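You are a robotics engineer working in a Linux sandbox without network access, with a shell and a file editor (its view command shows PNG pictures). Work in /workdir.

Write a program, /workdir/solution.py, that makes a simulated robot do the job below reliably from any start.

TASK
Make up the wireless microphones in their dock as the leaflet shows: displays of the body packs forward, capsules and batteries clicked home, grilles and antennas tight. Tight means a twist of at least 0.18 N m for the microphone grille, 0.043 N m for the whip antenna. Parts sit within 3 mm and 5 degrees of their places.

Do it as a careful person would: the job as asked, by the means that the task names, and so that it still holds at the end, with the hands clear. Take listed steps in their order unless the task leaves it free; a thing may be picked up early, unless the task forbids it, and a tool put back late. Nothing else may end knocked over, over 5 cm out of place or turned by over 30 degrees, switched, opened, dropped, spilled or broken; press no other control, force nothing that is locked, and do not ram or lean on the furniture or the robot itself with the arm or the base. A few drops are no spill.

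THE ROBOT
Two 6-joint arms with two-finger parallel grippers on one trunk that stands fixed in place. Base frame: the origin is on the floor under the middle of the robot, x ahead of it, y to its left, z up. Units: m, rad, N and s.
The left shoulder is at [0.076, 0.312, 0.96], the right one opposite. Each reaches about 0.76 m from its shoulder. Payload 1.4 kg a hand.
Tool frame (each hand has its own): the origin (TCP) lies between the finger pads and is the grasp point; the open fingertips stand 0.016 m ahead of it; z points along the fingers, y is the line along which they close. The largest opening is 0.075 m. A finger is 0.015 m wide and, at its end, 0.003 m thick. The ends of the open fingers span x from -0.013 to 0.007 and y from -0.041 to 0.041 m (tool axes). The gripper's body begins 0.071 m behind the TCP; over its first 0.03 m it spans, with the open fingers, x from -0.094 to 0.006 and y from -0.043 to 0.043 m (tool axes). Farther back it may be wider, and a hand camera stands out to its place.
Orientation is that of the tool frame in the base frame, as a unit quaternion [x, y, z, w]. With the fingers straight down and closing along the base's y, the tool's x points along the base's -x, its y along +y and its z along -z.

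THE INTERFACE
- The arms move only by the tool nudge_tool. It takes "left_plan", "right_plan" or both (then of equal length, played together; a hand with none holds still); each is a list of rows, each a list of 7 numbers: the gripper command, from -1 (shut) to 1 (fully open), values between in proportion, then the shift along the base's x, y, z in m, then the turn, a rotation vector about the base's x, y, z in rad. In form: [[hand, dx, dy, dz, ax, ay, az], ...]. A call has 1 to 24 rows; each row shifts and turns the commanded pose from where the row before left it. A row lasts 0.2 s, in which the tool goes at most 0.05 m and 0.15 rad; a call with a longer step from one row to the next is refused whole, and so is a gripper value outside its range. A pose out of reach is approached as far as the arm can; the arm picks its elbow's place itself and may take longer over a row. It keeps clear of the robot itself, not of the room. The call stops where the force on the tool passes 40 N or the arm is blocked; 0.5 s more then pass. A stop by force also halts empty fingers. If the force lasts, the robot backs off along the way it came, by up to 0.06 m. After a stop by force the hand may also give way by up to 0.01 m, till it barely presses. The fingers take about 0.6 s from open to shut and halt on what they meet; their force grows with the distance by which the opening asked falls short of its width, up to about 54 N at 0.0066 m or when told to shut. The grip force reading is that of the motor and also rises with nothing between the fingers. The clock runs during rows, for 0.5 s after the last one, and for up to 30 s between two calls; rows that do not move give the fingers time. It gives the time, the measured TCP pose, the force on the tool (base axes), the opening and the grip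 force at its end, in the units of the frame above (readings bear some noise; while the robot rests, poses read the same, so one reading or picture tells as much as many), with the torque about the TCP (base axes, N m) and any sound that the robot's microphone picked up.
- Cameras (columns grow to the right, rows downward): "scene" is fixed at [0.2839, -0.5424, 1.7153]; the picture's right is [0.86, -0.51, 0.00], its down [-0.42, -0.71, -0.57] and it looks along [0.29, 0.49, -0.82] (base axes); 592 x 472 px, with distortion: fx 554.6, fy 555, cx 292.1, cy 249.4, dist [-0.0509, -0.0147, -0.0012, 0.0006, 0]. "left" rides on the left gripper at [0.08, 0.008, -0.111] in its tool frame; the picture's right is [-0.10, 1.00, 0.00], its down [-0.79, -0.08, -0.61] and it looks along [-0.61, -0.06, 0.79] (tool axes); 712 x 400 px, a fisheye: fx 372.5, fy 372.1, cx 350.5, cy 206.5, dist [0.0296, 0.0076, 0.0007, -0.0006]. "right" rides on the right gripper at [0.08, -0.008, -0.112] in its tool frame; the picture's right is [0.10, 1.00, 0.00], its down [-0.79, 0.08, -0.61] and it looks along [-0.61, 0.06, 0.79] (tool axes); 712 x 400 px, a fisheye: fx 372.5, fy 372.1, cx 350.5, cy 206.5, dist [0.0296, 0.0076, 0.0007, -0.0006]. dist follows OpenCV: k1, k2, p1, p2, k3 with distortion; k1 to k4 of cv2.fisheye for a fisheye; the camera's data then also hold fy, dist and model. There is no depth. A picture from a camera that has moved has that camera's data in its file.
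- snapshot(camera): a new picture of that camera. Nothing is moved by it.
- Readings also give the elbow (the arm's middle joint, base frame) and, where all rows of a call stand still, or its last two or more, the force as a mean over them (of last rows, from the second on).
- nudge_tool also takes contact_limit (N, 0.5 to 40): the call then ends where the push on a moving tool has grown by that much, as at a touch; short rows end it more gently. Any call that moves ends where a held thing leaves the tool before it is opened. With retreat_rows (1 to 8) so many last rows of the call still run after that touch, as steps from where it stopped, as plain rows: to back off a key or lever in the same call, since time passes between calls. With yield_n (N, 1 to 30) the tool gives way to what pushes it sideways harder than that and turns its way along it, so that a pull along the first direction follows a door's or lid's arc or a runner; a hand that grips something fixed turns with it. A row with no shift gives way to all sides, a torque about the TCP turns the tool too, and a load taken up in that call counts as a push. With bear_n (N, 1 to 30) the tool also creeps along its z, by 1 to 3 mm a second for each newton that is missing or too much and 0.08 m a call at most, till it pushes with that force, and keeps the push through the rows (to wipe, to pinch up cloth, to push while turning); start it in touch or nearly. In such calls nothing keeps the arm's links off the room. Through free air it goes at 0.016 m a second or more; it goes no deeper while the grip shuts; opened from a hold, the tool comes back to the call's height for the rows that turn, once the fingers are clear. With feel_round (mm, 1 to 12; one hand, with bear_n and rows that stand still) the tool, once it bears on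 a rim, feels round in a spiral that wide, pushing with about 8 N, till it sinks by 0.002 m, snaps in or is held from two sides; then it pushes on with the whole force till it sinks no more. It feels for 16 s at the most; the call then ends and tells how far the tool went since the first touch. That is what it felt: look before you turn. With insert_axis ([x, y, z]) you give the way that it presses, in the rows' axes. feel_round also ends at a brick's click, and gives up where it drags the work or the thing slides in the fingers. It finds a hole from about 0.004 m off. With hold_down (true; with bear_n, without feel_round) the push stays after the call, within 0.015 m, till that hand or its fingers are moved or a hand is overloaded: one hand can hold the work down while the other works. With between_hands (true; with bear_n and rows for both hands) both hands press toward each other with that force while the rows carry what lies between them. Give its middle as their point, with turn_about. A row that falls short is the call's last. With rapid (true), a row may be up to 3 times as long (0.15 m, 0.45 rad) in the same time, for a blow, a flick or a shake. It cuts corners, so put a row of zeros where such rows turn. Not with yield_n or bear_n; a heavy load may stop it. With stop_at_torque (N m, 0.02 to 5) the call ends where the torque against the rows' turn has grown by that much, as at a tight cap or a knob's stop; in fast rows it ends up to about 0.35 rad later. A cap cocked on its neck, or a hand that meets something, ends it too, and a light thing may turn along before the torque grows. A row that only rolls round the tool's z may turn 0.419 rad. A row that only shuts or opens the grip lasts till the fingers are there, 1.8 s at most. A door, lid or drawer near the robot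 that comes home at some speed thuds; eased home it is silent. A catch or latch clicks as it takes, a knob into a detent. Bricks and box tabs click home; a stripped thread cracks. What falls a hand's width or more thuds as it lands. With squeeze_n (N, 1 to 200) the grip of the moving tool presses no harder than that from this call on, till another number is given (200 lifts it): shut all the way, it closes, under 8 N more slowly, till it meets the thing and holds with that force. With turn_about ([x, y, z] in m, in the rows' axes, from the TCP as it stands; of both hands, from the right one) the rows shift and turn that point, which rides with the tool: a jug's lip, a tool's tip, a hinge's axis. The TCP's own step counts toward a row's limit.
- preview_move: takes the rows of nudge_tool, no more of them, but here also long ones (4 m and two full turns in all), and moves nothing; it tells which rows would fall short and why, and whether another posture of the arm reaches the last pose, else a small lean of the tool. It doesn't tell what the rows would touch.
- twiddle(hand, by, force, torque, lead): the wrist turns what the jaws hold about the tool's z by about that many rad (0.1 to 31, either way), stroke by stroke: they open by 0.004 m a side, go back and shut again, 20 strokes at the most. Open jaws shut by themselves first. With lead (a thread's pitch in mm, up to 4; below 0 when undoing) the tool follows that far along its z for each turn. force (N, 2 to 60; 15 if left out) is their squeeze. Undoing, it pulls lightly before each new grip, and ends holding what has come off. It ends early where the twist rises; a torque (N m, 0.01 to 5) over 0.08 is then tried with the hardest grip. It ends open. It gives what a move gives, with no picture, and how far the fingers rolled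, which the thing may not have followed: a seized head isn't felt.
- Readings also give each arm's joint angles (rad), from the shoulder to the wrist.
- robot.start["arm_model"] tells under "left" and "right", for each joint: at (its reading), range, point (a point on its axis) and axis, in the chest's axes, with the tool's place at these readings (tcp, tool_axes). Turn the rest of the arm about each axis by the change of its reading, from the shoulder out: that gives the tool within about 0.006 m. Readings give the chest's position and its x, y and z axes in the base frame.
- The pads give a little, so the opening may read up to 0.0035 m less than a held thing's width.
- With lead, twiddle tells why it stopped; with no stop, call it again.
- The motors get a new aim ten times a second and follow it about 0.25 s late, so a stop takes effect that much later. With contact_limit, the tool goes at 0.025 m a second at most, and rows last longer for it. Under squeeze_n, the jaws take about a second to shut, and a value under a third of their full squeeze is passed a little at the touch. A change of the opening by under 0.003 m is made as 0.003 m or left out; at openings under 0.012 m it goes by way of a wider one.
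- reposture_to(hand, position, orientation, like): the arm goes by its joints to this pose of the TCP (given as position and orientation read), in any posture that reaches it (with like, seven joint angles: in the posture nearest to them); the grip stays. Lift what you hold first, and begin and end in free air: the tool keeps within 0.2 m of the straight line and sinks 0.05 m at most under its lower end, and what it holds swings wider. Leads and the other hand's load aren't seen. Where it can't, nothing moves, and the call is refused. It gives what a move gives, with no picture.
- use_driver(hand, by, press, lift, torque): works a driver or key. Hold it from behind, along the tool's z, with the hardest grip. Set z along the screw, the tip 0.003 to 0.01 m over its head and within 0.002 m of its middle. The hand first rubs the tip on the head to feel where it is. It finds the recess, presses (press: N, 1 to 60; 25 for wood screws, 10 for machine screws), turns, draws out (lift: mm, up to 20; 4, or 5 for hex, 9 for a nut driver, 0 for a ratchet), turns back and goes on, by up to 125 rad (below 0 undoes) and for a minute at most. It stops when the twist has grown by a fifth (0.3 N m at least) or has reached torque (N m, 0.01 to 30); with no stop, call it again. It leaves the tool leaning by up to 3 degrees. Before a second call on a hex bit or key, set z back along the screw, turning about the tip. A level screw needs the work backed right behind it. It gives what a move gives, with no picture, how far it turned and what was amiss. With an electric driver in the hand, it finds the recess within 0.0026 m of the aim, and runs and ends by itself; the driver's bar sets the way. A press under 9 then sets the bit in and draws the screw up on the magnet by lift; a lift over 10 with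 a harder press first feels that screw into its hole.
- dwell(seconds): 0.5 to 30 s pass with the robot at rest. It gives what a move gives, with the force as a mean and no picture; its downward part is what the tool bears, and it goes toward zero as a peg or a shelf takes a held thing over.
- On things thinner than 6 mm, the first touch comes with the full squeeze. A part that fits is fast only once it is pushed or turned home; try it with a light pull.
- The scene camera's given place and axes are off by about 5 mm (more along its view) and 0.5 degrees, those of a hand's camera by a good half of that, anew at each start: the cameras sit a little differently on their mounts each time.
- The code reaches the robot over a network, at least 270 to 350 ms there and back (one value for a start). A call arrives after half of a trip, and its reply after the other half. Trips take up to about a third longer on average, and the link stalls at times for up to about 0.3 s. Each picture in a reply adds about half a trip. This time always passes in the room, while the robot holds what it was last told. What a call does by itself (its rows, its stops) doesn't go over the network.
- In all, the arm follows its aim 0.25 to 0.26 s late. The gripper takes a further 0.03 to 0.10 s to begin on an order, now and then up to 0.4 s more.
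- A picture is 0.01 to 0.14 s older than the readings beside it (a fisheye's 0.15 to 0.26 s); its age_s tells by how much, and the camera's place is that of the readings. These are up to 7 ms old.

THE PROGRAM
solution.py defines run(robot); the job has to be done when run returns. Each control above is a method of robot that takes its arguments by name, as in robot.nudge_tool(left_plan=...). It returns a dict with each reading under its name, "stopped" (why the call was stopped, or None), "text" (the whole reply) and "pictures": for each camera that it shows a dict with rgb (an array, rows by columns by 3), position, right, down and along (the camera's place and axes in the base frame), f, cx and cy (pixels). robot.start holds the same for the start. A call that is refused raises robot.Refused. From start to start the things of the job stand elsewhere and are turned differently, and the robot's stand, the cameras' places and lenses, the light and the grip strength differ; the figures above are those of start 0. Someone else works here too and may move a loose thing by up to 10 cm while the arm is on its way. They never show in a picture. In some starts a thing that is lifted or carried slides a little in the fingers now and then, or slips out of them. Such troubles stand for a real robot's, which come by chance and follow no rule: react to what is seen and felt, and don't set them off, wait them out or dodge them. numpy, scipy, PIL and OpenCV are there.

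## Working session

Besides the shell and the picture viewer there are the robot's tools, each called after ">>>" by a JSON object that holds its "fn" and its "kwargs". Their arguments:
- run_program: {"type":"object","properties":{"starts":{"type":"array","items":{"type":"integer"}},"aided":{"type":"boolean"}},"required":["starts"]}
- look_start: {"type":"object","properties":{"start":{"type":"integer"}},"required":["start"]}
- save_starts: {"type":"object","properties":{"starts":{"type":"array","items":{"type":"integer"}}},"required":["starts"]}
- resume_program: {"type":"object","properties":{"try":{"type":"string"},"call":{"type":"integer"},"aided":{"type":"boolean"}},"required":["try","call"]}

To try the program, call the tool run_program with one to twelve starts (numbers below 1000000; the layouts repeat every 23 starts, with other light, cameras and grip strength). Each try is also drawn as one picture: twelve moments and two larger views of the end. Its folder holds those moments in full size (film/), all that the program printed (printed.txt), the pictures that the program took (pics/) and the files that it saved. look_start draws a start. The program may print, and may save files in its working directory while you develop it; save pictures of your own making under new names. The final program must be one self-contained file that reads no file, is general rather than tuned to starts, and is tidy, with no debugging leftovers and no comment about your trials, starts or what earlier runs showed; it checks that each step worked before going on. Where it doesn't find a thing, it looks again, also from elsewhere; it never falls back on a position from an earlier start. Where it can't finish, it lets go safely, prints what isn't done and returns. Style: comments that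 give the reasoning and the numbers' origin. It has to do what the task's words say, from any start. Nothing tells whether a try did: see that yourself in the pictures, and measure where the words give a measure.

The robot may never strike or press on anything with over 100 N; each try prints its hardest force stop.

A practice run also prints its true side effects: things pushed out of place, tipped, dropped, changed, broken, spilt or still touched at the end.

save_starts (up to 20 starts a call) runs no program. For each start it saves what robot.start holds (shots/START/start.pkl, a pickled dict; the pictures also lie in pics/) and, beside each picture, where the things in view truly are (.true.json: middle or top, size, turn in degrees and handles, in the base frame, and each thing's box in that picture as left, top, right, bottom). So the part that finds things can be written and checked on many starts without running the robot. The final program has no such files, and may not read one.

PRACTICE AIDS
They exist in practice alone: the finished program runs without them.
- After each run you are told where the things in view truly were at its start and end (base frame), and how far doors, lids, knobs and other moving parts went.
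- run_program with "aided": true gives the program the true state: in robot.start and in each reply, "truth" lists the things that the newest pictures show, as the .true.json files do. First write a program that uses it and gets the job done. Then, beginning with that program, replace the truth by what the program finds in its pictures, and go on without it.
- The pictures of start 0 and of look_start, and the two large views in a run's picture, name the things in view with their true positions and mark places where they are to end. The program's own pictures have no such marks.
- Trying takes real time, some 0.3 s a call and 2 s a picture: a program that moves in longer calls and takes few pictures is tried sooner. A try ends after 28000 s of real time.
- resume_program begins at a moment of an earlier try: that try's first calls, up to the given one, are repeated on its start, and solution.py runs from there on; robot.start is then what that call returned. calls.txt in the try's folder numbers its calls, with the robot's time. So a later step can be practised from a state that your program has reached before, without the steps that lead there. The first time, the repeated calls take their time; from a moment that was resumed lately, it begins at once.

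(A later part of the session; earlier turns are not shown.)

View /workdir/view/a.png

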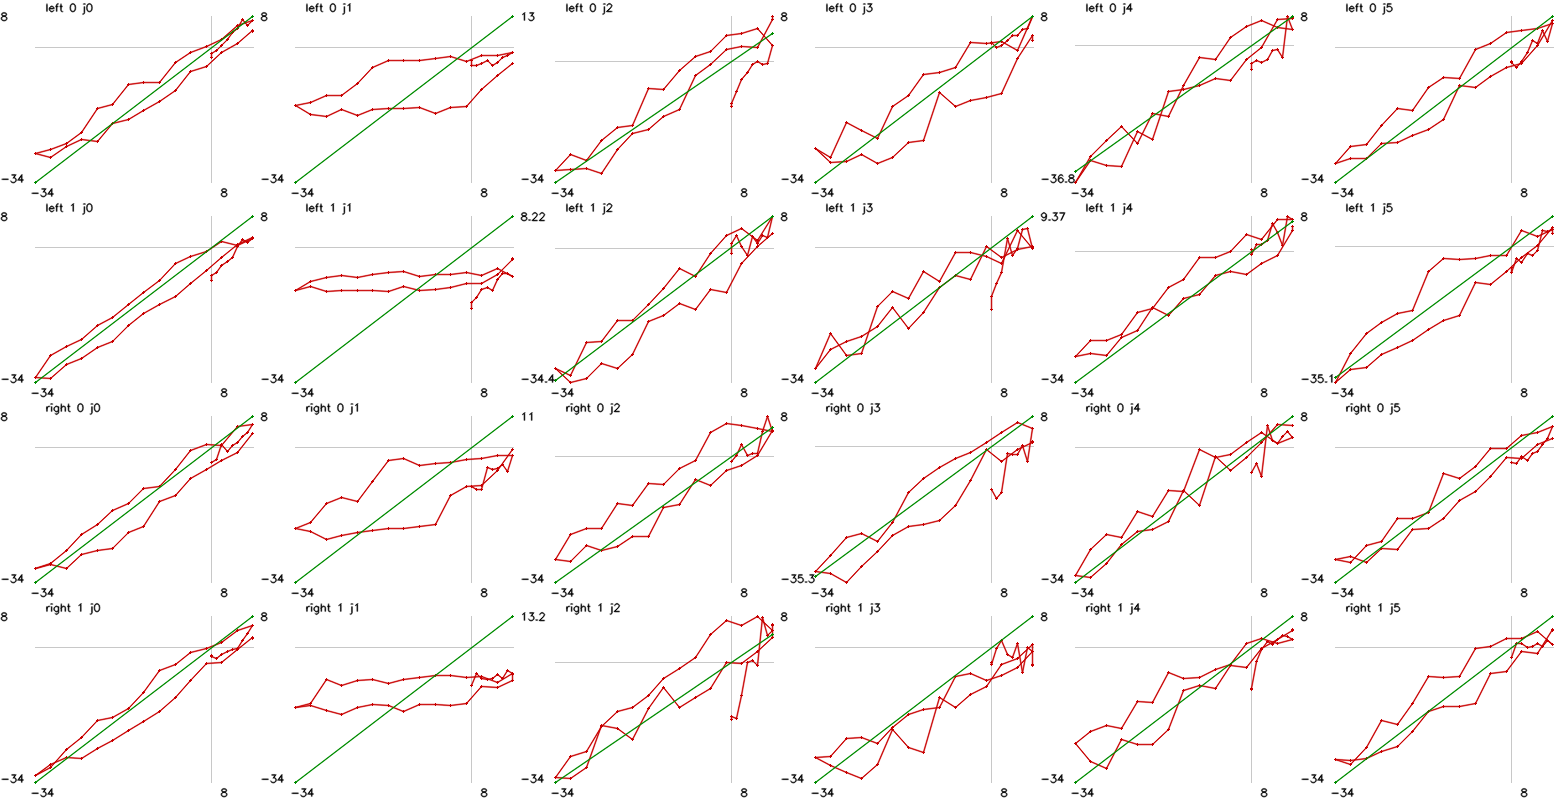

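```bash
cd /workdir && head -c 600 runs/011_start17/calls.txt; ls runs/011_start17; cat > dev/x2.py <<'E'
import pickle
def rd(r,h): return pose(Rotation.from_quat(r[h+'_orientation']).as_matrix(),r[h+'_position'])
def run(robot):
    aim={h:rd(robot.start,h) for h in BASE}; log=[]
    def go(qs,pad=0,tag=''):
        plans={}
        n=max(int(np.ceil(np.abs(qs[h]-joints_for(h,aim[h])).max()/0.04)) for h in BASE); n=min(max(n,1),24)
        for h in BASE:
            q0=joints_for(h,aim[h]); rows=[]
            for k in range(1,n+1):
                T=tool_at(h,q0+(qs[h]-q0)*k/n); rows.append([1,*gap(T,aim[h])]); aim[h]=T
            plans[h+'_plan']=rows+[[1,0,0,0,0,0,0]]*pad
        r=robot.nudge_tool(**plans)
        log.append((tag,{h:qs[h].copy() for h in BASE},dict(r)))
    for r,t,z in ((0.5,50,0.98),(0.66,70,0.98)):
        q={h:joints_for(h,shift(BASE[h][0]+r*np.cos(.3),BASE[h][1]+s*r*np.sin(.3),z)@leaning(s*.3,t*DEG)) for h,s in (('left',1),('right',-1))}
        go({h:q[h]-0.05 for h in BASE}); go(q,tag='arrive')
        for k in range(5): go(q,tag='stay')
        for s in (0,-50,-50,-50,-40,-30,-20,-10,0,5,10,15,20,25,30,30,30,20,10,0,-10,-15,-20,-25,-30): go({h:q[h]+s*MM for h in BASE},tag=str(s))
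        # shoulder alone
        for s in (-30,-40,-45,-50,-52,-54,-56,-30,-20,-10,-5,0,2,4,6): go({h:q[h]+np.array([-30,s,-30,-30,-30,-30])*MM for h in BASE},tag='s%d'%s)
    pickle.dump(log,open('log.pkl','wb'))
E
cat src/a_geometry.py dev/x2.py > solution.py
```

```text
1 5.7 s nudge_tool
2 7.0 s nudge_tool
3 8.1 s nudge_tool
4 9.2 s nudge_tool
5 10.3 s nudge_tool
6 11.3 s nudge_tool
7 12.4 s nudge_tool
8 13.5 s nudge_tool
9 14.6 s nudge_tool
10 15.6 s nudge_tool
11 16.7 s nudge_tool
12 17.8 s nudge_tool
13 18.8 s nudge_tool
14 20.0 s nudge_tool
15 21.1 s nudge_tool
16 22.2 s nudge_tool
17 23.4 s nudge_tool
18 24.5 s nudge_tool
19 25.6 s nudge_tool
20 26.7 s nudge_tool
21 27.8 s nudge_tool
22 28.9 s nudge_tool
23 29.9 s nudge_tool
24 30.9 s nudge_tool
25 32.0 s nudge_tool
26 33.1 s nudge_tool
27 34.1 s nudge_tool
28 35.4 s nudge_tool
29 36.5 s nudge_tool
30 3calls.txt
film
film.png
log.pkl
pics
printed.txt
solution.py
```

>>> {"fn": "run_program", "kwargs": {"starts": [17]}}

```text
start 17: the program ran to its end; ended at 109 s after 94 calls; force stops 0; side effects: none; picture: runs/012_start17/film.png
truly, at the start (base frame, m): charging dock middle [0.605, -0.018, 0.765], turned -88.0 degrees; microphone handle middle [0.477, 0.207, 0.758], turned -93.0 degrees; red channel ring middle [0.472, -0.031, 0.748], turned -81.0 degrees; microphone handle middle [0.658, 0.235, 0.758], turned -102.0 degrees; blue channel ring middle [0.409, 0.045, 0.748], turned 44.0 degrees; black body pack middle [0.696, -0.288, 0.786], turned -70.0 degrees; beige body pack middle [0.439, -0.49, 0.786], turned 59.0 degrees; microphone capsule middle [0.484, 0.026, 0.752], turned 101.0 degrees; microphone grille middle [0.455, -0.103, 0.77], turned -102.0 degrees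; microphone capsule middle [0.458, 0.137, 0.752], turned 41.0 degrees; microphone grille middle [0.598, -0.286, 0.77], turned -166.0 degrees; whip antenna middle [0.489, -0.281, 0.788], turned -90.0 degrees; slim battery middle [0.422, -0.199, 0.749], turned -32.0 degrees; whip antenna middle [0.488, -0.321, 0.788], turned -90.0 degrees; slim battery middle [0.69, -0.389, 0.749], turned 143.0 degrees; parts holder middle [0.488, -0.343, 0.75], turned -90.0 degrees
truly, at the end (base frame, m): charging dock middle [0.605, -0.018, 0.765], turned -88.0 degrees; microphone handle middle [0.477, 0.207, 0.758], turned -93.0 degrees; red channel ring middle [0.472, -0.031, 0.748], turned -81.0 degrees; microphone handle middle [0.658, 0.235, 0.758], turned -102.0 degrees; blue channel ring middle [0.409, 0.045, 0.748], turned 44.0 degrees; black body pack middle [0.696, -0.288, 0.786], turned -70.0 degrees; beige body pack middle [0.439, -0.49, 0.786], turned 59.0 degrees; microphone capsule middle [0.484, 0.026, 0.752], turned 101.0 degrees; microphone grille middle [0.455, -0.103, 0.77], turned -102.0 degrees; microphone capsule middle [0.458, 0.137, 0.752], turned 41.0 degrees; microphone grille middle [0.598, -0.286, 0.77], turned -166.0 degrees; whip antenna middle [0.489, -0.281, 0.788], turned -90.0 degrees; slim battery middle [0.422, -0.199, 0.749], turned -32.0 degrees; whip antenna middle [0.488, -0.321, 0.788], turned -90.0 degrees; slim battery middle [0.69, -0.389, 0.749], turned 143.0 degrees; parts holder middle [0.488, -0.343, 0.75], turned -90.0 degrees
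```

```bash
cd /workdir && cat > dev/an10.py <<'E'
import pickle,numpy as np,sys
sys.path[:0]=['dev','src']; from a_geometry import *
np.set_printoptions(precision=1,suppress=True,linewidth=200,sign=' ')
L=pickle.load(open('runs/012_start17/log.pkl','rb'))
def q6(h,a):
    s=1 if h=='left' else -1
    return np.array([-s*a[0],a[1],a[3],a[4],s*(a[5]-np.pi/2),-s*a[6]])
h='left'
for k in (1,):
  q0=L[k*47+1][1][h]
  for tag,c,r in L[k*47+1:k*47+47]:
    q=q6(h,r[h+'_joint angles']); T=tool_at(h,q); p=np.array(r[h+'_position'])
    print('%6s'%tag,'q',((q-q0)*1e3).round().astype(int),'lag',((c[h]-q)*1e3).round().astype(int),'fk-p',(T[:3,3]-p)*1e3,'p',(p-tool_at(h,q0)[:3,3])*1e3,'F',np.array(r[h+'_contact_force']),r[h+'_wrist_torque'])
E
python3 dev/an10.py
```

```text
arrive q [ -5  -9 -12  -6  -7  -3] lag [  5   9  12   6   7   3] fk-p [ 0.2 -0.7  0. ] p [ 3.5 -2.9 12.4] F [-5.8 -2.5  0.3] [0.0, -0.08, 0.01]
  stay q [ -5  -9 -12  -6  -5  -2] lag [  5   9  12   6   5   2] fk-p [ 0.2 -0.2  0. ] p [ 3.4 -3.  12.4] F [-1.2 -1.4  0.5] [-0.01, -0.04, -0.01]
  stay q [ -5  -9 -12  -6  -5  -2] lag [  5   9  12   6   5   2] fk-p [ 0.2 -0.2  0. ] p [ 3.4 -3.  12.4] F [-1.6 -0.5  0.8] [-0.01, -0.02, 0.03]
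  stay q [ -5  -9 -12  -6  -5  -2] lag [  5   9  12   6   5   2] fk-p [ 0.2 -0.2  0. ] p [ 3.4 -3.  12.4] F [-2.4 -0.2  0.8] [-0.01, -0.04, -0.03]
  stay q [ -5  -9 -12  -6  -5  -2] lag [  5   9  12   6   5   2] fk-p [ 0.2 -0.2  0. ] p [ 3.4 -3.  12.4] F [-1.9 -0.7  1.3] [0.0, -0.01, -0.02]
  stay q [ -5  -9 -12  -6  -5  -2] lag [  5   9  12   6   5   2] fk-p [ 0.2 -0.2  0. ] p [ 3.4 -3.  12.4] F [-1.7  0.   0.8] [0.0, -0.08, -0.04]
     0 q [ -5  -9 -12  -6  -5  -2] lag [  5   9  12   6   5   2] fk-p [ 0.2 -0.2  0.1] p [ 3.4 -3.  12.3] F [-1.5 -0.6  0.5] [-0.03, -0.04, -0.03]
   -50 q [-47 -24 -47 -44 -46 -47] lag [ -3 -26  -3  -6  -4  -3] fk-p [-0.4  0.2  0. ] p [ 21.6 -36.7  46.9] F [-3.4 -1.7 -1.4] [0.04, 0.05, 0.04]
   -50 q [-49 -24 -47 -44 -46 -47] lag [ -1 -26  -3  -6  -4  -3] fk-p [-0.  -0.6 -0.2] p [ 21.6 -37.2  47.1] F [ 0.4 -0.3 -2.3] [0.01, 0.06, 0.06]
   -50 q [-49 -24 -47 -44 -46 -47] lag [ -1 -26  -3  -6  -4  -3] fk-p [-0.  -0.6 -0.2] p [ 21.6 -37.2  47.1] F [ 1.7  1.4 -2.2] [0.02, 0.03, 0.03]
   -40 q [-45 -24 -47 -50 -40 -44] lag [  5 -16   7  10   0   4] fk-p [ 0.1 -0.   0.7] p [ 21.2 -33.9  47.6] F [ 0.3  0.7 -0.6] [-0.05, -0.06, -0.04]
   -30 q [-31 -22 -43 -37 -37 -37] lag [ 1 -8 13  7  7  7] fk-p [-0.1  0.  -0.9] p [ 17.2 -24.5  43.1] F [ 3.   0.8  0.6] [-0.01, -0.04, -0.02]
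   -20 q [-21 -22 -36 -22 -28 -28] lag [  1   2  16   2   8   8] fk-p [ 0.   0.1 -0.4] p [ 12.5 -17.   35.9] F [-0.6  0.5  1.6] [0.0, -0.05, -0.02]
   -10 q [-14 -22 -17 -16 -11 -17] lag [  4  12   7   6   1   7] fk-p [ 0.  -0.2 -0.3] p [ 7.1 -9.9 25.6] F [ 4.4  1.   1.4] [-0.06, 0.0, -0.05]
     0 q [ -5 -10 -10  -8  -5  -7] lag [  5  10  10   8   5   7] fk-p [-0.1  0.  -0.1] p [ 3.7 -3.5 12.7] F [ 0.8 -1.   2.8] [-0.01, 0.07, -0.01]
     5 q [-2 -7 -5 -1  7  2] lag [ 7 12 10  6 -2  3] fk-p [ 0.4 -0.1  0.7] p [ 0.4  0.3  6.1] F [-0.2 -1.3  0.8] [0.0, -0.02, -0.06]
    10 q [  5   0   2   6  12   7] lag [ 5 10  8  4 -2  3] fk-p [ 0.4 -0.7 -0. ] p [-3.1  5.8 -2.3] F [-4.5 -1.3 -0.8] [-0.03, -0.13, -0.07]
    15 q [ 12   4   4  10  10   9] lag [  3  11  11   5   5   6] fk-p [-0.2  0.2 -0. ] p [-4.6  8.8 -6.6] F [ 2.8  1.2  2.1] [-0.05, 0.0, 0.04]
    20 q [ 16   9   7  15  14  17] lag [  4  11  13   5   6   3] fk-p [ 0.1 -0.3  0.3] p [ -7.1  12.4 -12.5] F [ 3.1  0.1  2.6] [-0.03, 0.02, -0.04]
    25 q [ 19  14  13  22  22  21] lag [  6  11  12   3   3   4] fk-p [ 0.  -0.7  0.2] p [-10.1  15.5 -19.7] F [-2.9 -0.6  0.1] [-0.04, -0.13, -0.03]
    30 q [ 26  21  20  27  24  23] lag [  4   9  10   3   6   7] fk-p [-0.2  0.1 -0.5] p [-13.5  18.8 -27.6] F [ 1.8  0.9  0.8] [0.0, -0.02, -0.02]
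    30 q [ 26  21  20  27  22  23] lag [  4   9  10   3   8   7] fk-p [-0.  -0.5 -0.3] p [-13.5  19.  -27.8] F [-0.7 -1.   0.6] [0.0, -0.05, -0.01]
    30 q [ 26  21  20  27  22  23] lag [  4   9  10   3   8   7] fk-p [-0.  -0.5 -0.3] p [-13.5  19.  -27.8] F [-1.5 -1.1 -0.1] [0.0, -0.03, -0.01]
    20 q [ 23  19  20  22  19  21] lag [-3  1  0 -2  1 -1] fk-p [-0.7  0.7  0.1] p [-11.3  15.7 -25.9] F [-2.4 -0.9 -0.1] [-0.01, -0.03, 0.03]
    10 q [ 14  19   4  20  12  16] lag [ -4  -9   6 -10  -2  -6] fk-p [-0.1 -0.5 -0.2] p [ -6.5  11.  -18. ] F [ 5.9  2.4 -0.2] [0.02, 0.13, 0.0]
     0 q [ 2 19 -1 11  9  7] lag [ -2 -19   1 -11  -9  -7] fk-p [-0.1  0.5 -0.1] p [ -1.8   2.3 -14. ] F [-2.7 -0.7 -1.1] [0.05, 0.02, -0.01]
   -10 q [ -7  12 -10  -3  -7  -7] lag [ -3 -22   0  -7  -3  -3] fk-p [-0.  -0.4 -0.1] p [ 4.  -4.7 -2.5] F [ 6.   1.8  0.1] [-0.03, 0.08, 0.07]
   -15 q [-14   7 -15  -6  -5 -10] lag [ -1 -22   0  -9 -10  -5] fk-p [-0.3  0.3  0.1] p [ 6.6 -9.3  3.4] F [ 5.   1.5 -2.6] [0.04, 0.03, 0.03]
   -20 q [-16   2 -21  -8 -18 -19] lag [ -4 -22   1 -12  -2  -1] fk-p [ 0.1 -0.2  0.2] p [  8.3 -12.3   9.8] F [ 0.3  1.1 -1.8] [0.05, 0.09, 0.03]
   -25 q [-22  -3 -29 -10 -23 -19] lag [ -3 -22   4 -15  -2  -6] fk-p [ 0.2 -0.2 -0.2] p [ 10.8 -16.5  17.5] F [-1.1  0.2 -2.1] [0.04, -0.01, -0.01]
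   -30 q [-26  -9 -31 -23 -26 -26] lag [ -4 -21   1  -7  -4  -4] fk-p [ 0.1 -0.1  1. ] p [ 13.3 -19.6  24. ] F [-1.  -0.1 -1.7] [0.01, 0.04, 0.05]
  s-30 q [-28  -9 -31 -22 -25 -26] lag [ -2 -21   1  -8  -5  -4] fk-p [ 0.2 -0.3  0.6] p [ 13.4 -20.5  24.1] F [ 3.   1.2 -1.5] [0.01, 0.06, 0.04]
  s-40 q [-28 -17 -31 -22 -26 -26] lag [ -2 -23   1  -8  -4  -4] fk-p [ 0.  -0.5 -0.5] p [ 13.2 -20.6  30.4] F [ 0.  -0.1 -1.5] [0.04, -0.02, 0.0]
  s-45 q [-28 -21 -33 -32 -28 -26] lag [ -2 -24   3   2  -2  -4] fk-p [ 0.1 -0.5  0.4] p [ 14.3 -20.6  35.3] F [ 4.5  1.6 -1.1] [-0.04, 0.04, 0.02]
  s-50 q [-26 -22 -33 -30 -28 -26] lag [ -4 -28   3   0  -2  -4] fk-p [-0.2  0.5  0.5] p [ 14.  -20.4  35.4] F [ 1.5  1.3 -1.8] [0.03, -0.06, 0.07]
  s-52 q [-28 -22 -34 -27 -28 -26] lag [ -2 -30   4  -3  -2  -4] fk-p [ 0.2 -0.7 -1.1] p [ 13.8 -20.5  36.8] F [ 0.1  0.  -2.5] [0.06, -0.04, 0.02]
  s-54 q [-28 -24 -40 -22 -28 -26] lag [ -2 -30  10  -8  -2  -4] fk-p [ 0.5 -0.9  0.7] p [ 13.7 -20.3  38. ] F [ 1.4  0.3 -1.8] [0.05, -0.06, 0.04]
  s-56 q [-28 -38 -36 -34 -26 -28] lag [ -2 -18   6   4  -4  -2] fk-p [ 0.  -0.1  0.7] p [ 13.9 -20.9  47.8] F [-1.2 -0.4 -1.3] [0.07, -0.08, -0.08]
  s-30 q [-28 -36 -38 -25 -28 -28] lag [-2  6  8 -5 -2 -2] fk-p [ 0.2 -0.1 -0.1] p [ 13.3 -21.4  46.3] F [-9.2 -2.3 -1.8] [0.05, -0.06, -0.06]
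  s-20 q [-26 -29 -38 -27 -30 -28] lag [-4  9  8 -3  0 -2] fk-p [ 0.3  0.2 -0.4] p [ 13.6 -20.5  42.5] F [-8.2 -1.4 -1.2] [0.02, -0.08, -0.06]
  s-10 q [-28 -21 -36 -27 -30 -28] lag [-2 11  6 -3  0 -2] fk-p [ 0.  -0.9  0.2] p [ 14.4 -20.7  35.8] F [ 3.2  0.9  0.8] [-0.04, 0.08, -0.03]
   s-5 q [-28 -10 -38 -23 -30 -28] lag [-2  5  8 -7  0 -2] fk-p [ 0.1 -0.3 -0.1] p [ 14.7 -21.1  29. ] F [-4.6 -0.5 -0.7] [0.03, -0.01, -0.03]
    s0 q [-28 -10 -38 -25 -30 -28] lag [-2 10  8 -5  0 -2] fk-p [ 0.2 -0.4  0.7] p [ 14.8 -21.   28.6] F [-2.3 -0.3  1.2] [-0.03, 0.07, -0.02]
    s2 q [-28 -10 -36 -27 -30 -30] lag [-2 12  6 -3  0  0] fk-p [ 0.2 -0.7  0. ] p [ 14.8 -20.8  28.8] F [-1.2  0.7  1.4] [0.04, 0.03, -0.01]
    s4 q [-28  -7 -36 -27 -30 -30] lag [-2 11  6 -3  0  0] fk-p [ 0.2 -0.5  0.1] p [ 14.9 -20.9  26.8] F [-2.8 -1.   0. ] [0.03, 0.03, -0.04]
    s6 q [-28  -7 -36 -22 -30 -28] lag [-2 13  6 -8  0 -2] fk-p [ 0.2 -0.6  0.6] p [ 14.4 -20.9  25.2] F [-5.1 -1.2 -0.6] [0.03, 0.0, 0.02]
```

```bash
cd /workdir && cat > dev/an11.py <<'E'
import sys; sys.path[:0]=['dev','src']
from a_geometry import *
import pickle
np.set_printoptions(precision=1,suppress=True,linewidth=220)
P=pickle.load(open('dev/poses.pkl','rb'))
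def sk(d): return np.cross(np.eye(3),d)
for run in ('start17','start0'):
  for h in ('right','left'):
    E=[e for e in P if e['run'].endswith(run) and e['h']==h and e['cp'] is not None]
    rows={}; Y=[]; WS=[]
    def add(k,v): rows.setdefault(k,[]).append(v)
    for e in E:
        r=e['r']; Tt=pose(Rotation.from_quat(r[h+'_orientation']).as_matrix(),r[h+'_position'])
        q=joints_for(h,Tt); lag=joints_for(h,pose(e['cR'],e['cp']))-q
        g=gap(e['T'],e['read']); Wh=np.linalg.cholesky(np.linalg.inv(e['cov']+np.diag([.0003]*3+[.0008]*3)**2)).T
        d=e['read'][:3,3]-Tt[:3,3]; S=np.eye(6); S[:3,3:]=-sk(d); R=Tt[:3,:3]; J=jacobian(h,q)
        RR=np.zeros((6,6)); RR[:3,:3]=RR[3:,3:]=R; W=Wh@S
        add('tool',W@RR); add('joint',W@J); add('lag',W@J*np.tanh(lag/0.003)); dq=q-[0,.5,1.3,.4,0,0]
        add('slope',W@J*dq); add('quad',W@J*dq**2)
        B=np.eye(6); B[:3,3:]=-sk(Tt[:3,3]-BASE[h]); add('base',W@B); add('world',W)
        fr=arm_frames(h,q); tg=J.T@np.r_[0,0,-1,np.cross(Tt[:3,:3]@[-.04,0,-.11],[0,0,-1])]; add('grav',W@J*tg*3)
        add('full',np.hstack([W@J*x for x in dq]))
        add('rotpos',np.hstack([W[:,3:]*x*3 for x in Tt[:3,3]-BASE[h]-[.4,0,0]])); add('pospos',np.hstack([W[:,:3]*x for x in Tt[:3,3]-BASE[h]-[.4,0,0]]))
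        Y.append(Wh@g)
    Y=np.concatenate(Y); print(run,h,len(E))
    for ks in (['tool'],['tool','world'],['tool','joint'],['tool','joint','base'],['tool','joint','slope'],['tool','joint','grav'],['tool','joint','slope','grav'],['tool','joint','slope','grav','lag'],['tool','joint','slope','grav','lag','quad'],['tool','joint','slope','grav','lag','world'],['tool','joint','full'],['tool','world','rotpos','pospos'],['tool','joint','full','grav','lag','world']):
        A=np.hstack([np.vstack(rows[k]) for k in ks]); Hi=np.linalg.inv(A.T@A+np.eye(A.shape[1])/0.03**2); x=Hi@A.T@Y; res=Y-A@x
        cv=[np.linalg.solve(np.eye(6)-A[i:i+6]@Hi@A[i:i+6].T,res[i:i+6]) for i in range(0,len(Y),6)]
        print('  ',' '.join(ks),'rms %.2f cv %.2f'%(np.sqrt(np.mean(res**2)),np.sqrt(np.mean(np.square(cv)))),x*1000 if ks==['tool','joint','slope','grav','lag'] else '')
E
python3 dev/an11.py
```

```text
start17 right 25
   tool rms 5.71 cv 5.96 
   tool world rms 3.49 cv 3.76 
   tool joint rms 3.83 cv 4.15 
   tool joint base rms 1.86 cv 2.06 
   tool joint slope rms 2.72 cv 3.04 
   tool joint grav rms 2.95 cv 3.23 
   tool joint slope grav rms 2.71 cv 3.07 
   tool joint slope grav lag rms 2.51 cv 2.92 [  2.4   1.3   2.5   8.5  -3.4  -8.   -0.4 -24.1  33.1 -27.2  -0.6  -7.9  10.   23.   -1.5  -5.9  -5.5   3.6   0.   -1.4  -5.8   9.4  21.9   0.5  -2.3  -0.7  -0.4  -0.6  -0.2  -1.6]
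   tool joint slope grav lag quad rms 2.49 cv 3.08 
   tool joint slope grav lag world rms 1.36 cv 1.70 
   tool joint full rms 1.59 cv 2.39 
   tool world rotpos pospos rms 2.16 cv 2.65 
   tool joint full grav lag world rms 1.14 cv 1.83 
start17 left 26
   tool rms 6.15 cv 6.42 
   tool world rms 4.96 cv 5.40 
   tool joint rms 2.65 cv 2.89 
   tool joint base rms 1.74 cv 1.95 
   tool joint slope rms 2.40 cv 2.69 
   tool joint grav rms 2.54 cv 2.84 
   tool joint slope grav rms 2.34 cv 2.66 
   tool joint slope grav lag rms 2.23 cv 2.71 [ -1.8   0.4  -2.7  -0.5   1.7  -2.3 -15.   18.3 -35.1  13.   41.1  -2.2  -3.3  13.5   6.3   4.7   5.3  -2.2   0.   -4.4  22.2  16.1  67.5  -0.   -1.8  -0.2  -0.2   0.1   0.3  -0.7]
   tool joint slope grav lag quad rms 2.20 cv 2.84 
   tool joint slope grav lag world rms 1.38 cv 1.72 
   tool joint full rms 1.31 cv 1.84 
   tool world rotpos pospos rms 2.69 cv 3.36 
   tool joint full grav lag world rms 1.02 cv 1.65 
start0 right 24
   tool rms 8.37 cv 8.74 
   tool world rms 5.05 cv 5.54 
   tool joint rms 4.51 cv 4.89 
   tool joint base rms 1.79 cv 1.96 
   tool joint slope rms 3.36 cv 3.73 
   tool joint grav rms 3.64 cv 4.01 
   tool joint slope grav rms 3.34 cv 3.78 
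   tool joint slope grav lag rms 3.23 cv 3.75 [  2.5   2.8  -0.5   0.3  -1.8 -32.7   0.4 -44.   36.1 -44.9   3.7 -32.5  10.4  23.3  -3.3 -10.9 -13.6  -0.7   0.   -0.9  21.3 -35.6  -0.4 -15.5  -1.7  -0.7   0.6   0.9   0.2  -0.3]
   tool joint slope grav lag quad rms 3.15 cv 3.83 
   tool joint slope grav lag world rms 1.17 cv 1.50 
   tool joint full rms 1.37 cv 2.08 
   tool world rotpos pospos rms 2.28 cv 2.86 
   tool joint full grav lag world rms 0.86 cv 1.45 
start0 left 24
   tool rms 13.53 cv 14.16 
   tool world rms 10.88 cv 12.18 
   tool joint rms 5.08 cv 5.56 
   tool joint base rms 1.87 cv 2.09 
   tool joint slope rms 4.20 cv 4.74 
   tool joint grav rms 4.75 cv 5.34 
   tool joint slope grav rms 4.03 cv 4.63 
   tool joint slope grav lag rms 3.83 cv 4.62 [ -2.5   0.4  -3.    0.3   6.   -7.1  23.5  58.3 -83.9  53.6 -49.1  -7.1 -13.2   6.    1.4  10.8  17.2  -4.4   0.  -19.1  45.8  52.   70.2   1.   -2.7   0.5   1.2   0.1  -0.   -1.8]
   tool joint slope grav lag quad rms 3.73 cv 4.74 
   tool joint slope grav lag world rms 1.25 cv 1.64 
   tool joint full rms 1.79 cv 2.82 
   tool world rotpos pospos rms 3.56 cv 4.56 
   tool joint full grav lag world rms 0.94 cv 1.65 
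```

```bash
cd /workdir && python3 - <<'E'
import re
s=open('dev/an11.py').read()
a=s.index("    for ks in"); 
s=s[:a]+'''    SIG={'tool':[.003]*3+[.02]*3,'joint':[.03]*6,'base':[.005]*3+[.02]*3,'lag':[.002]*6,'grav':[.015]*6,'slope':[.006]*6}
    for ks in (['tool','joint','base'],['tool','joint','base','lag'],['tool','joint','base','grav'],['tool','joint','base','slope'],['tool','joint','base','lag','grav'],['tool','joint','base','lag','grav','slope']):
        A=np.hstack([np.vstack(rows[k]) for k in ks]); sg=np.concatenate([SIG[k] for k in ks]); Hi=np.linalg.inv(A.T@A+np.diag(sg**-2.)); x=Hi@A.T@Y; res=Y-A@x
        cv=[np.linalg.solve(np.eye(6)-A[i:i+6]@Hi@A[i:i+6].T,res[i:i+6]) for i in range(0,len(Y),6)]
        print('  ',' '.join(ks),'rms %.2f cv %.2f'%(np.sqrt(np.mean(res**2)),np.sqrt(np.mean(np.square(cv)))))
        if ks==['tool','joint','base','lag','grav']:
            print('      ',dict(zip(ks,[str(v) for v in x.reshape(-1,6)*1000])))
            G=np.array([np.linalg.solve(rows['world'][i],c) for i,c in enumerate(cv)]); print('       cv err at tcp (median abs)',np.median(np.abs(G),0)*1000)
'''
open('dev/an12.py','w').write(s)
E
python3 dev/an12.py
```

```text
start17 right 25
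   tool joint base rms 1.86 cv 2.05
   tool joint base lag rms 1.48 cv 1.71
   tool joint base grav rms 1.57 cv 1.78
   tool joint base slope rms 1.54 cv 1.79
   tool joint base lag grav rms 1.23 cv 1.44
       {'tool': '[ 1.7 -0.1  1.1  4.7 -1.6 -4.9]', 'joint': '[ -0.4   5.    8.1 -36.2   0.5 -11.2]', 'base': '[ -8.7   0.7   0.1  -1.  -19.3  -0.2]', 'lag': '[-2.3 -0.3  0.   0.1 -0.9 -0.7]', 'grav': '[ 0.   9.6 -8.1 18.3 41.  -1.2]'}
       cv err at tcp (median abs) [0.3 0.5 0.4 0.7 0.9 1.8]
   tool joint base lag grav slope rms 1.20 cv 1.46
start17 left 26
   tool joint base rms 1.74 cv 1.95
   tool joint base lag rms 1.46 cv 1.70
   tool joint base grav rms 1.47 cv 1.67
   tool joint base slope rms 1.46 cv 1.70
   tool joint base lag grav rms 1.20 cv 1.41
       {'tool': '[-1.3  0.8 -2.1  1.  -0.9 -2.3]', 'joint': '[-8.2  8.5 -0.7  8.  38.5 -1.8]', 'base': '[  2.4  -1.7   1.2   0.1 -15.1  -3.7]', 'lag': '[-2.  -0.6 -0.3  0.1 -1.4 -1.1]', 'grav': '[ 0.   4.9  6.2 19.8 34.1  0.2]'}
       cv err at tcp (median abs) [0.4 0.7 0.4 1.  1.8 1.1]
   tool joint base lag grav slope rms 1.18 cv 1.45
start0 right 24
   tool joint base rms 1.79 cv 1.96
   tool joint base lag rms 1.40 cv 1.62
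   tool joint base grav rms 1.44 cv 1.61
   tool joint base slope rms 1.40 cv 1.64
   tool joint base lag grav rms 1.12 cv 1.30
       {'tool': '[  2.9   0.9  -1.3  -4.8  -1.6 -22.5]', 'joint': '[ -3.2  -2.7  11.7 -58.1   5.1 -46.8]', 'base': '[-11.7   3.3   2.   -1.7 -16.4  -1.4]', 'lag': '[-2.2 -0.   0.1  0.1 -1.2 -0.7]', 'grav': '[ 0.   7.7  1.8 13.3 43.1  1.8]'}
       cv err at tcp (median abs) [0.2 0.5 0.6 0.8 0.8 1. ]
   tool joint base lag grav slope rms 1.07 cv 1.30
start0 left 24
   tool joint base rms 1.87 cv 2.09
   tool joint base lag rms 1.61 cv 1.94
   tool joint base grav rms 1.47 cv 1.68
   tool joint base slope rms 1.46 cv 1.73
   tool joint base lag grav rms 1.14 cv 1.38
       {'tool': '[-1.7 -0.9 -5.6 -2.2  0.8 -5.8]', 'joint': '[ 13.1  -4.4   6.   60.4 -54.8 -17.1]', 'base': '[ 14.9   2.3  -4.4   1.7 -12.2   5.8]', 'lag': '[-2.  -0.7  0.   0.3 -0.5 -0.9]', 'grav': '[ 0.   7.7 -0.6 31.6 18.3  0.8]'}
       cv err at tcp (median abs) [0.5 0.5 0.5 1.  1.4 1.7]
   tool joint base lag grav slope rms 1.12 cv 1.43
```

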